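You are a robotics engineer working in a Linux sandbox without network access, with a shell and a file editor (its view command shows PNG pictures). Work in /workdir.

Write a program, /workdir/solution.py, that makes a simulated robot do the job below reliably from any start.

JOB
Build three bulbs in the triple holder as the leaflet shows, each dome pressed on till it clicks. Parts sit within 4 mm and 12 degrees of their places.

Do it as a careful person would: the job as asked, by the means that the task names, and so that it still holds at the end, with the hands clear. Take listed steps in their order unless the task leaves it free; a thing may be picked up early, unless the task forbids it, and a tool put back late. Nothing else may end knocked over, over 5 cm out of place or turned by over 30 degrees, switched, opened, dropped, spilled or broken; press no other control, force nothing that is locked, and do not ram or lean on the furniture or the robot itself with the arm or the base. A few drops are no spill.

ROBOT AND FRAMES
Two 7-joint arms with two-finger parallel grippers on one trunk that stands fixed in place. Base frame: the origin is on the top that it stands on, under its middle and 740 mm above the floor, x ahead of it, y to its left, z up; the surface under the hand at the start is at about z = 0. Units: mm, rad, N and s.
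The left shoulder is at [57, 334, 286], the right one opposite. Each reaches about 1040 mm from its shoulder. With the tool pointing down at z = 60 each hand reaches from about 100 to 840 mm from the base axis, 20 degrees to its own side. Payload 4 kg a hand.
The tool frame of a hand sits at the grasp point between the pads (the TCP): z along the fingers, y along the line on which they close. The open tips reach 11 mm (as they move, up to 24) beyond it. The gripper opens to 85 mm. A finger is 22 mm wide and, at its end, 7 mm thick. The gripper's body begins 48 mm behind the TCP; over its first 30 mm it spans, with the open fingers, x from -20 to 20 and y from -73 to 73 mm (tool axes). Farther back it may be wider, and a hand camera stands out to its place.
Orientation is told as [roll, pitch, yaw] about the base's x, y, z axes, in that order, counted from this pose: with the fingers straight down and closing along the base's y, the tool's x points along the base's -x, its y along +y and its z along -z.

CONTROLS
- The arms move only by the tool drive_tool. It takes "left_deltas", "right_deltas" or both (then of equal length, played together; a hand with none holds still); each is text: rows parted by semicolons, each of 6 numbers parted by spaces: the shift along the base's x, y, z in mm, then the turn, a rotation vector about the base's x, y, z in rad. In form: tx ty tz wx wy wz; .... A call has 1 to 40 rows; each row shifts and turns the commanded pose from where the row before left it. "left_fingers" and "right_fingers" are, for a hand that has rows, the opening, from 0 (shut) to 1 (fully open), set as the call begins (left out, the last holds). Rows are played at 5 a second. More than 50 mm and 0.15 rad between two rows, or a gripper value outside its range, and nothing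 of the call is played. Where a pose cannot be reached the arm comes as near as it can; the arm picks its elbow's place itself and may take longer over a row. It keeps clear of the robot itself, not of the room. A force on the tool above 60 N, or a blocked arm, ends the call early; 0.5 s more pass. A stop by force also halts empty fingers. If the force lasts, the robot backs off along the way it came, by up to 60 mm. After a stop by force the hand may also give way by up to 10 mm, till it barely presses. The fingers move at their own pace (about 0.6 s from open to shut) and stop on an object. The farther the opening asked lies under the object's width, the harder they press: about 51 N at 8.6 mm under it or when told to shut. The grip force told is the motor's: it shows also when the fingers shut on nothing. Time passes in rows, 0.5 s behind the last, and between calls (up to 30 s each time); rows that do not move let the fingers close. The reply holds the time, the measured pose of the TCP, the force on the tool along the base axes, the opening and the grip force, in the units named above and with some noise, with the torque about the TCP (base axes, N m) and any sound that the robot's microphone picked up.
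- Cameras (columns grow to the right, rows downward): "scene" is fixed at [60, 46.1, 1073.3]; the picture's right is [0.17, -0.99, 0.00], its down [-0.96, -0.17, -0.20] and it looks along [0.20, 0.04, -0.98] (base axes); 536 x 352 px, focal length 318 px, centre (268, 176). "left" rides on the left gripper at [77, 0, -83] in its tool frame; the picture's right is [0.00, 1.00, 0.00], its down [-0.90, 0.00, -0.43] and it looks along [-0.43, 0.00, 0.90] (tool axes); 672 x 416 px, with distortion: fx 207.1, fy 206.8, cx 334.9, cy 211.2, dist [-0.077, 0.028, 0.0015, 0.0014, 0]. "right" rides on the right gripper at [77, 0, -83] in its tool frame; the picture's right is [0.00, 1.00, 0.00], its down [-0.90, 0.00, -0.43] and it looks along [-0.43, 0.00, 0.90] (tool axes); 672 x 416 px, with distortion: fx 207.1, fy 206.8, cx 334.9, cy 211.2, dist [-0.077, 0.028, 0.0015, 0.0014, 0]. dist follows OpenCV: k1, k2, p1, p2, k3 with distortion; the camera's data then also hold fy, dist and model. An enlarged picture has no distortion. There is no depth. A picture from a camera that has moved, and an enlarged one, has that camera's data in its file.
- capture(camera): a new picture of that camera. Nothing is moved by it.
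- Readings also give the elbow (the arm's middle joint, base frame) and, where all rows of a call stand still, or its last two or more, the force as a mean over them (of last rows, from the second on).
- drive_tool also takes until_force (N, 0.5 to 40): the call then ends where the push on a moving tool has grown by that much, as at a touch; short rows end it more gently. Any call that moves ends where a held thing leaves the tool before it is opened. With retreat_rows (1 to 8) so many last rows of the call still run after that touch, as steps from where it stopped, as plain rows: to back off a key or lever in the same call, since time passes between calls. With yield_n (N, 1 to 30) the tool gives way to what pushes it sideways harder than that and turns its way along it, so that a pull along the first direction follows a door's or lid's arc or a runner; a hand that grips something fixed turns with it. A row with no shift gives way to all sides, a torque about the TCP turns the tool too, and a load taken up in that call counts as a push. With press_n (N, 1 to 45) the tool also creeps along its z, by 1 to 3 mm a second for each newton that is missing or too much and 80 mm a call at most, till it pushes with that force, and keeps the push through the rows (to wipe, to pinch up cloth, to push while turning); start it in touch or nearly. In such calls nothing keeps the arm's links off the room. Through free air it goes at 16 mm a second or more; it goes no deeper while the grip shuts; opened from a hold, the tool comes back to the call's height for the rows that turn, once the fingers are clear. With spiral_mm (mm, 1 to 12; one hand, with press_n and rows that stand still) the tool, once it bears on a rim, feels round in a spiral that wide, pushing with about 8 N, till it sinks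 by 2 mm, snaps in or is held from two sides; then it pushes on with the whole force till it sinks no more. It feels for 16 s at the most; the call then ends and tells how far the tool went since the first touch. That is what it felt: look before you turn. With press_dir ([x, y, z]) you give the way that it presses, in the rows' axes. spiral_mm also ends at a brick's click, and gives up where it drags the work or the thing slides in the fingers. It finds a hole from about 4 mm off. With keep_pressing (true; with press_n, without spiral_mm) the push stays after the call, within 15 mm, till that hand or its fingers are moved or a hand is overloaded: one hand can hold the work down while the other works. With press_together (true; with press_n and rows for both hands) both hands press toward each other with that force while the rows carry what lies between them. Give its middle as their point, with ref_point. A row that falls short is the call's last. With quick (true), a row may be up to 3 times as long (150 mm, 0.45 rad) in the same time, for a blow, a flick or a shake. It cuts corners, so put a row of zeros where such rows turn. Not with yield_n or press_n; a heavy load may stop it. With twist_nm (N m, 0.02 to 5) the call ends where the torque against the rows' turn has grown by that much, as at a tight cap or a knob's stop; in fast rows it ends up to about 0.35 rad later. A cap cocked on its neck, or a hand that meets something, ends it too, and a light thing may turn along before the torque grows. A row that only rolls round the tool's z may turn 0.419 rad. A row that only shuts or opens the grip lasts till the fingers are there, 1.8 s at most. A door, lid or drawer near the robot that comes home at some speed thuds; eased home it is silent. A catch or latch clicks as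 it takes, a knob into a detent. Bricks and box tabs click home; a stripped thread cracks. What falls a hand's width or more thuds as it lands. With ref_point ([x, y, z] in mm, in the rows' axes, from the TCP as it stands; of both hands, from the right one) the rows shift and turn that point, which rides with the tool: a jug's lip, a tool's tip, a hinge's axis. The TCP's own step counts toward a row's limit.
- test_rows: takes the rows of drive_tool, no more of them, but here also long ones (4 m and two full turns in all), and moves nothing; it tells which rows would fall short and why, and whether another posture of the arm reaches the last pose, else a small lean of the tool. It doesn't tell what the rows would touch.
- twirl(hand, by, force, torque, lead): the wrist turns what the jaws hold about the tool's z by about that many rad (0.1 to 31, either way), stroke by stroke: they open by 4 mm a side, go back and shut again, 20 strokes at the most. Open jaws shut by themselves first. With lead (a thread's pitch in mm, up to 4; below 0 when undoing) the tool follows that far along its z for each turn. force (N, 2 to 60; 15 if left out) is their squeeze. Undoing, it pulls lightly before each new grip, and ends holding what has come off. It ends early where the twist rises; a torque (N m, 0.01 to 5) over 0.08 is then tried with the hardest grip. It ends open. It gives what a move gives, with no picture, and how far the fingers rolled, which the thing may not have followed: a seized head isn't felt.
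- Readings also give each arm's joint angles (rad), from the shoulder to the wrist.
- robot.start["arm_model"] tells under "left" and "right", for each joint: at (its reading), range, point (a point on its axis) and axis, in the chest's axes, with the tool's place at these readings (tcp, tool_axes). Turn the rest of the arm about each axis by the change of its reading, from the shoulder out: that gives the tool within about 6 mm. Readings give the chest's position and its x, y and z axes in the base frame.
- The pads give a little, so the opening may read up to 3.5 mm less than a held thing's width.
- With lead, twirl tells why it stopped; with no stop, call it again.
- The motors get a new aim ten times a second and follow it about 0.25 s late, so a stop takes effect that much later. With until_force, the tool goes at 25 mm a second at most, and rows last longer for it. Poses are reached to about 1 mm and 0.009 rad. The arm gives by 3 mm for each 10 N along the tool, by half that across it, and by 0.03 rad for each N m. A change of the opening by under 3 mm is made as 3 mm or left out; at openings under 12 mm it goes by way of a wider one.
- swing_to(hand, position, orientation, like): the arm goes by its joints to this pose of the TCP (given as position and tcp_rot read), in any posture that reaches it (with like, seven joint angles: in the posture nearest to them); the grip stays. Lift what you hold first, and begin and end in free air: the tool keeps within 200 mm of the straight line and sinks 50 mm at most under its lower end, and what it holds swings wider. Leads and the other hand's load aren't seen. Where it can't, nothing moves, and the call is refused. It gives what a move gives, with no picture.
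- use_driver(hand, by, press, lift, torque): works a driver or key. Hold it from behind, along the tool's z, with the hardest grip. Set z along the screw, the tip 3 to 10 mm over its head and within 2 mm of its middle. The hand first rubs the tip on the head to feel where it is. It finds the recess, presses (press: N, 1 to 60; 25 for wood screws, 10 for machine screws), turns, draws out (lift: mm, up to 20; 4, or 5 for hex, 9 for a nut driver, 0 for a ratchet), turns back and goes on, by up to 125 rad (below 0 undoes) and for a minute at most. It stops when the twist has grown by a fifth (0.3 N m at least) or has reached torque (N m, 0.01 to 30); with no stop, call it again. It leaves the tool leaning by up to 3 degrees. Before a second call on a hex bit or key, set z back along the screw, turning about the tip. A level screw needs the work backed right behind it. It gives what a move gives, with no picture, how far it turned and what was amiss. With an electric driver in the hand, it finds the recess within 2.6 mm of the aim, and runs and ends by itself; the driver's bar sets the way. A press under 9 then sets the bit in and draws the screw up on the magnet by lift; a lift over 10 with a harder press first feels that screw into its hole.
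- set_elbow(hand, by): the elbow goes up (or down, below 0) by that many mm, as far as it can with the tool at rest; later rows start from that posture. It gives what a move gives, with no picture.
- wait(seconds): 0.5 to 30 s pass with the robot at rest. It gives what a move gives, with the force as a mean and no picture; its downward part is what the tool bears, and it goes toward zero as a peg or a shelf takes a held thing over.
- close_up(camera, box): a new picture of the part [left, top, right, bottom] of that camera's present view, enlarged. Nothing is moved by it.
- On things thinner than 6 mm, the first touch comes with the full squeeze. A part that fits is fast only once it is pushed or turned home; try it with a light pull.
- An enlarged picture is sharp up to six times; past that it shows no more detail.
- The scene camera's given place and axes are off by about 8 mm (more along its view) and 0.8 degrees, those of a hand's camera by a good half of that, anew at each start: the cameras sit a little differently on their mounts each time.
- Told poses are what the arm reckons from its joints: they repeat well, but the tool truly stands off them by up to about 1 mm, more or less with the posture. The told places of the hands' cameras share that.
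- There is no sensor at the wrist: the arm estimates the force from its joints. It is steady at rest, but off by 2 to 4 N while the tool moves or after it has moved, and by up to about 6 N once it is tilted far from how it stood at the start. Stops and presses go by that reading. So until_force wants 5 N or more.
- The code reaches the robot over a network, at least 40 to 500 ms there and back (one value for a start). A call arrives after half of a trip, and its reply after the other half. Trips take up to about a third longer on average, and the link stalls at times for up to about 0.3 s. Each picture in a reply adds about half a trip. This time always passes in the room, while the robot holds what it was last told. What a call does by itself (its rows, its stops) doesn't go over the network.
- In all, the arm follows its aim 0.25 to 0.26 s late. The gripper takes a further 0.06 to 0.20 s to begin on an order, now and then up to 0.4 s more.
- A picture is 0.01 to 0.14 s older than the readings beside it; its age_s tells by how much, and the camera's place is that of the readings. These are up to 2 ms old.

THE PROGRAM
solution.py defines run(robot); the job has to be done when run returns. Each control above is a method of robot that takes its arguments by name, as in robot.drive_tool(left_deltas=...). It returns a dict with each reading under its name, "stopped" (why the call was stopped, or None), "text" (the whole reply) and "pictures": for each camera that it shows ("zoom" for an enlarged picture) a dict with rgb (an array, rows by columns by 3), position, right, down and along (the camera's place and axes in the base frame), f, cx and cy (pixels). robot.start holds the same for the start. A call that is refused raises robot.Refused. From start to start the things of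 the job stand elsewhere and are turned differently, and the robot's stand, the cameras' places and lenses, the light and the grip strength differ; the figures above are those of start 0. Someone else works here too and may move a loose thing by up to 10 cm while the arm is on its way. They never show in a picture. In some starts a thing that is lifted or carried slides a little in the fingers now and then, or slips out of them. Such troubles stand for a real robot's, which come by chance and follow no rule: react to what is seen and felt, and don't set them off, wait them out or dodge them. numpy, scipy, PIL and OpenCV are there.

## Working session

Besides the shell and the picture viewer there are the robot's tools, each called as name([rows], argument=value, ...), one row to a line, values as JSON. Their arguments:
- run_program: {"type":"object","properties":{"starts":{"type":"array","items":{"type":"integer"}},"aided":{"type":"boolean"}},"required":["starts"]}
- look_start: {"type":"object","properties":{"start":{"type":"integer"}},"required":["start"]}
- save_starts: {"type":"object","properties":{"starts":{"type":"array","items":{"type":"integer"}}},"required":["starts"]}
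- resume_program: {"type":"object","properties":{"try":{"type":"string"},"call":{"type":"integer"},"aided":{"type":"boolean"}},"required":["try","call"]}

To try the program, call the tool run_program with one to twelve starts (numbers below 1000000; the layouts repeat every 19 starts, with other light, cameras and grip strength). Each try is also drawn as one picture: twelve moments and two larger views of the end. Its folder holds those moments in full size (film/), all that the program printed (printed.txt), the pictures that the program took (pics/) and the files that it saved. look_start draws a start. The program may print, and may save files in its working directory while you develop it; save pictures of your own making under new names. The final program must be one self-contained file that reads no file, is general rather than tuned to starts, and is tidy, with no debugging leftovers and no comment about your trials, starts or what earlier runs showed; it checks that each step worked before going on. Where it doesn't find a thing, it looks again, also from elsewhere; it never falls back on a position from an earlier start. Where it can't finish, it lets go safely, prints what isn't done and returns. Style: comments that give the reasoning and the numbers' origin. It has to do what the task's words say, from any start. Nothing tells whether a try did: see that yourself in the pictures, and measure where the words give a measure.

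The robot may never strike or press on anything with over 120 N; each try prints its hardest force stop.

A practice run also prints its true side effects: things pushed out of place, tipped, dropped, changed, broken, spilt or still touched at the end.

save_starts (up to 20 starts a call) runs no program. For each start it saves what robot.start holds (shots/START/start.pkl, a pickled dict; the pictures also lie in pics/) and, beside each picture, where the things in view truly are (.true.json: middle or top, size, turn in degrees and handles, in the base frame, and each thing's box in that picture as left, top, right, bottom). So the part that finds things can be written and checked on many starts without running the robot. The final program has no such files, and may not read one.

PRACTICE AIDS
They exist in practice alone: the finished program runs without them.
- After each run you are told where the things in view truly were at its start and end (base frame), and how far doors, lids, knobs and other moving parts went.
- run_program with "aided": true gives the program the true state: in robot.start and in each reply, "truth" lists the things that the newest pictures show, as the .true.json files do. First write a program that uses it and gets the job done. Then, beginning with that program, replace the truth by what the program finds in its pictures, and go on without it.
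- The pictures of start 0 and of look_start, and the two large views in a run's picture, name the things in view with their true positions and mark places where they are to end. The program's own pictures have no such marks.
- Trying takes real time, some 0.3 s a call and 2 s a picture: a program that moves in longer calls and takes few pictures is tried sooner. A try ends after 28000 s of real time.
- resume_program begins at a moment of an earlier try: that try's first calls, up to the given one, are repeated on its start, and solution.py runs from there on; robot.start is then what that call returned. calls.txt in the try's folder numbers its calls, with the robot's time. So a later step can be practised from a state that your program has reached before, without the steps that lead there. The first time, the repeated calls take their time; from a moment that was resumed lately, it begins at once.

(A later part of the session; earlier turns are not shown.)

View /workdir/tmp/sheet052.png

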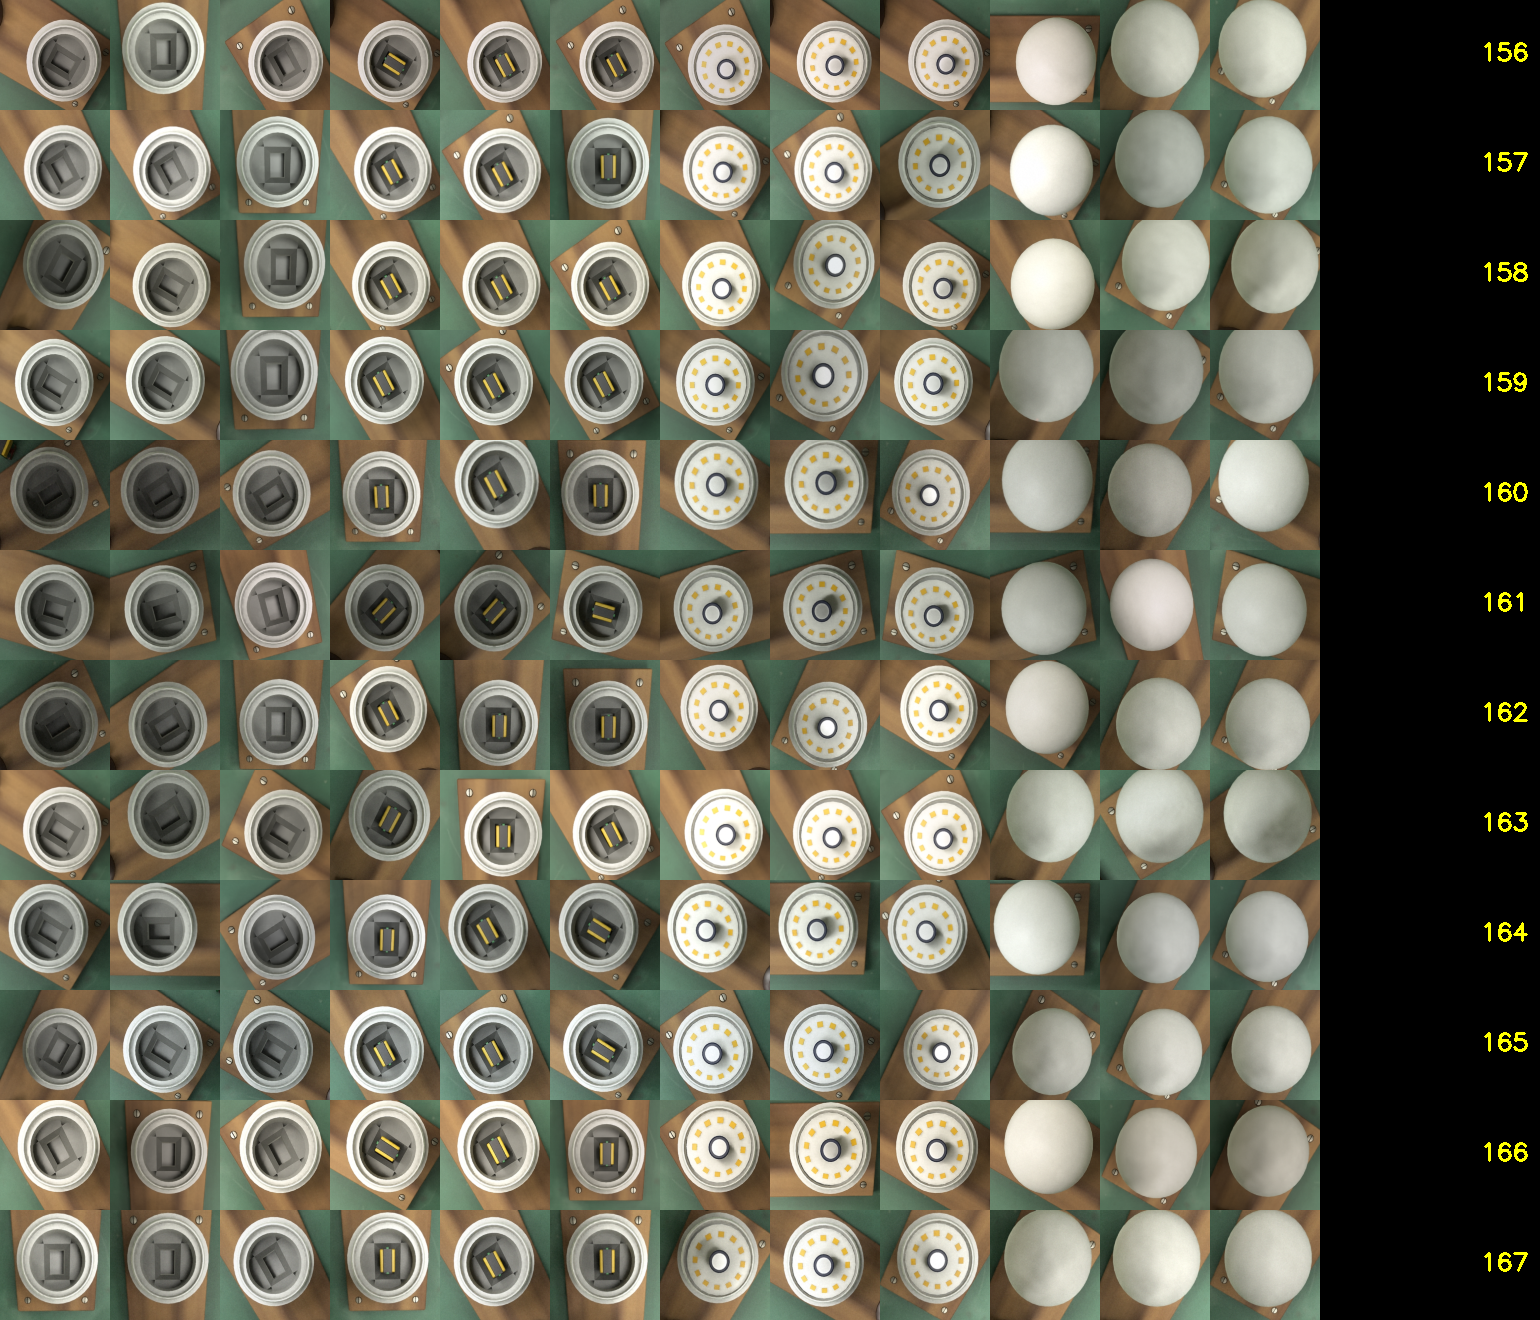

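View /workdir/tmp/all157.png

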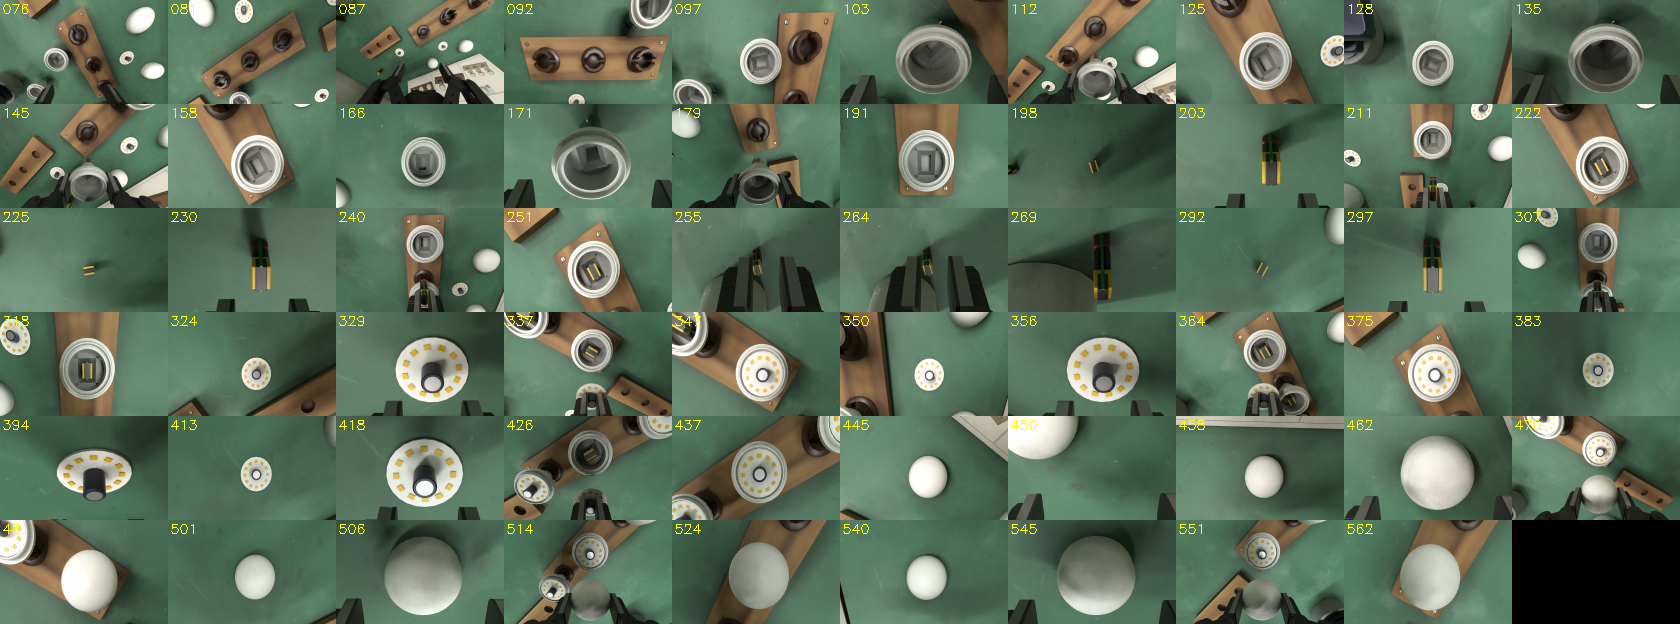

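View /workdir/tmp/all162.png

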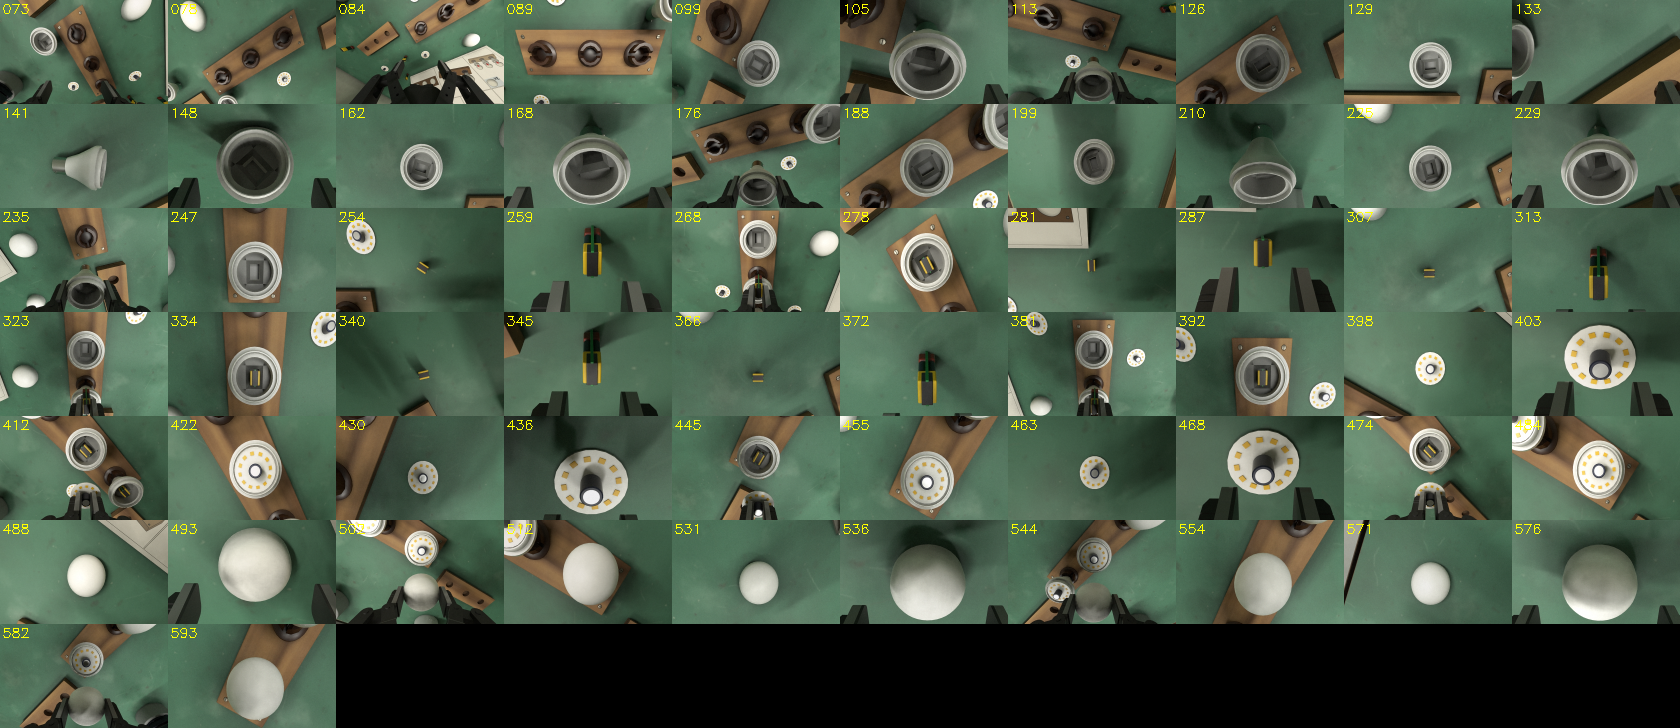

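View /workdir/tmp/all164.png

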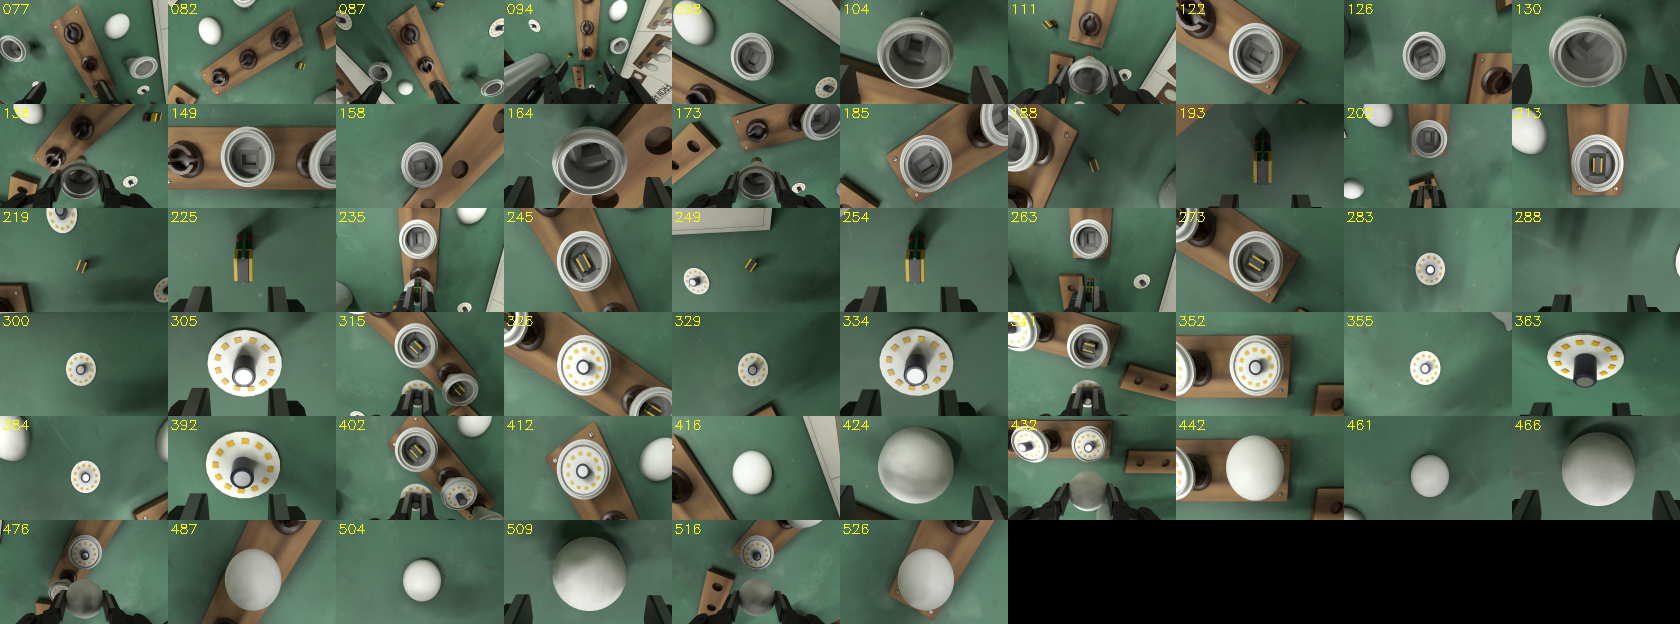

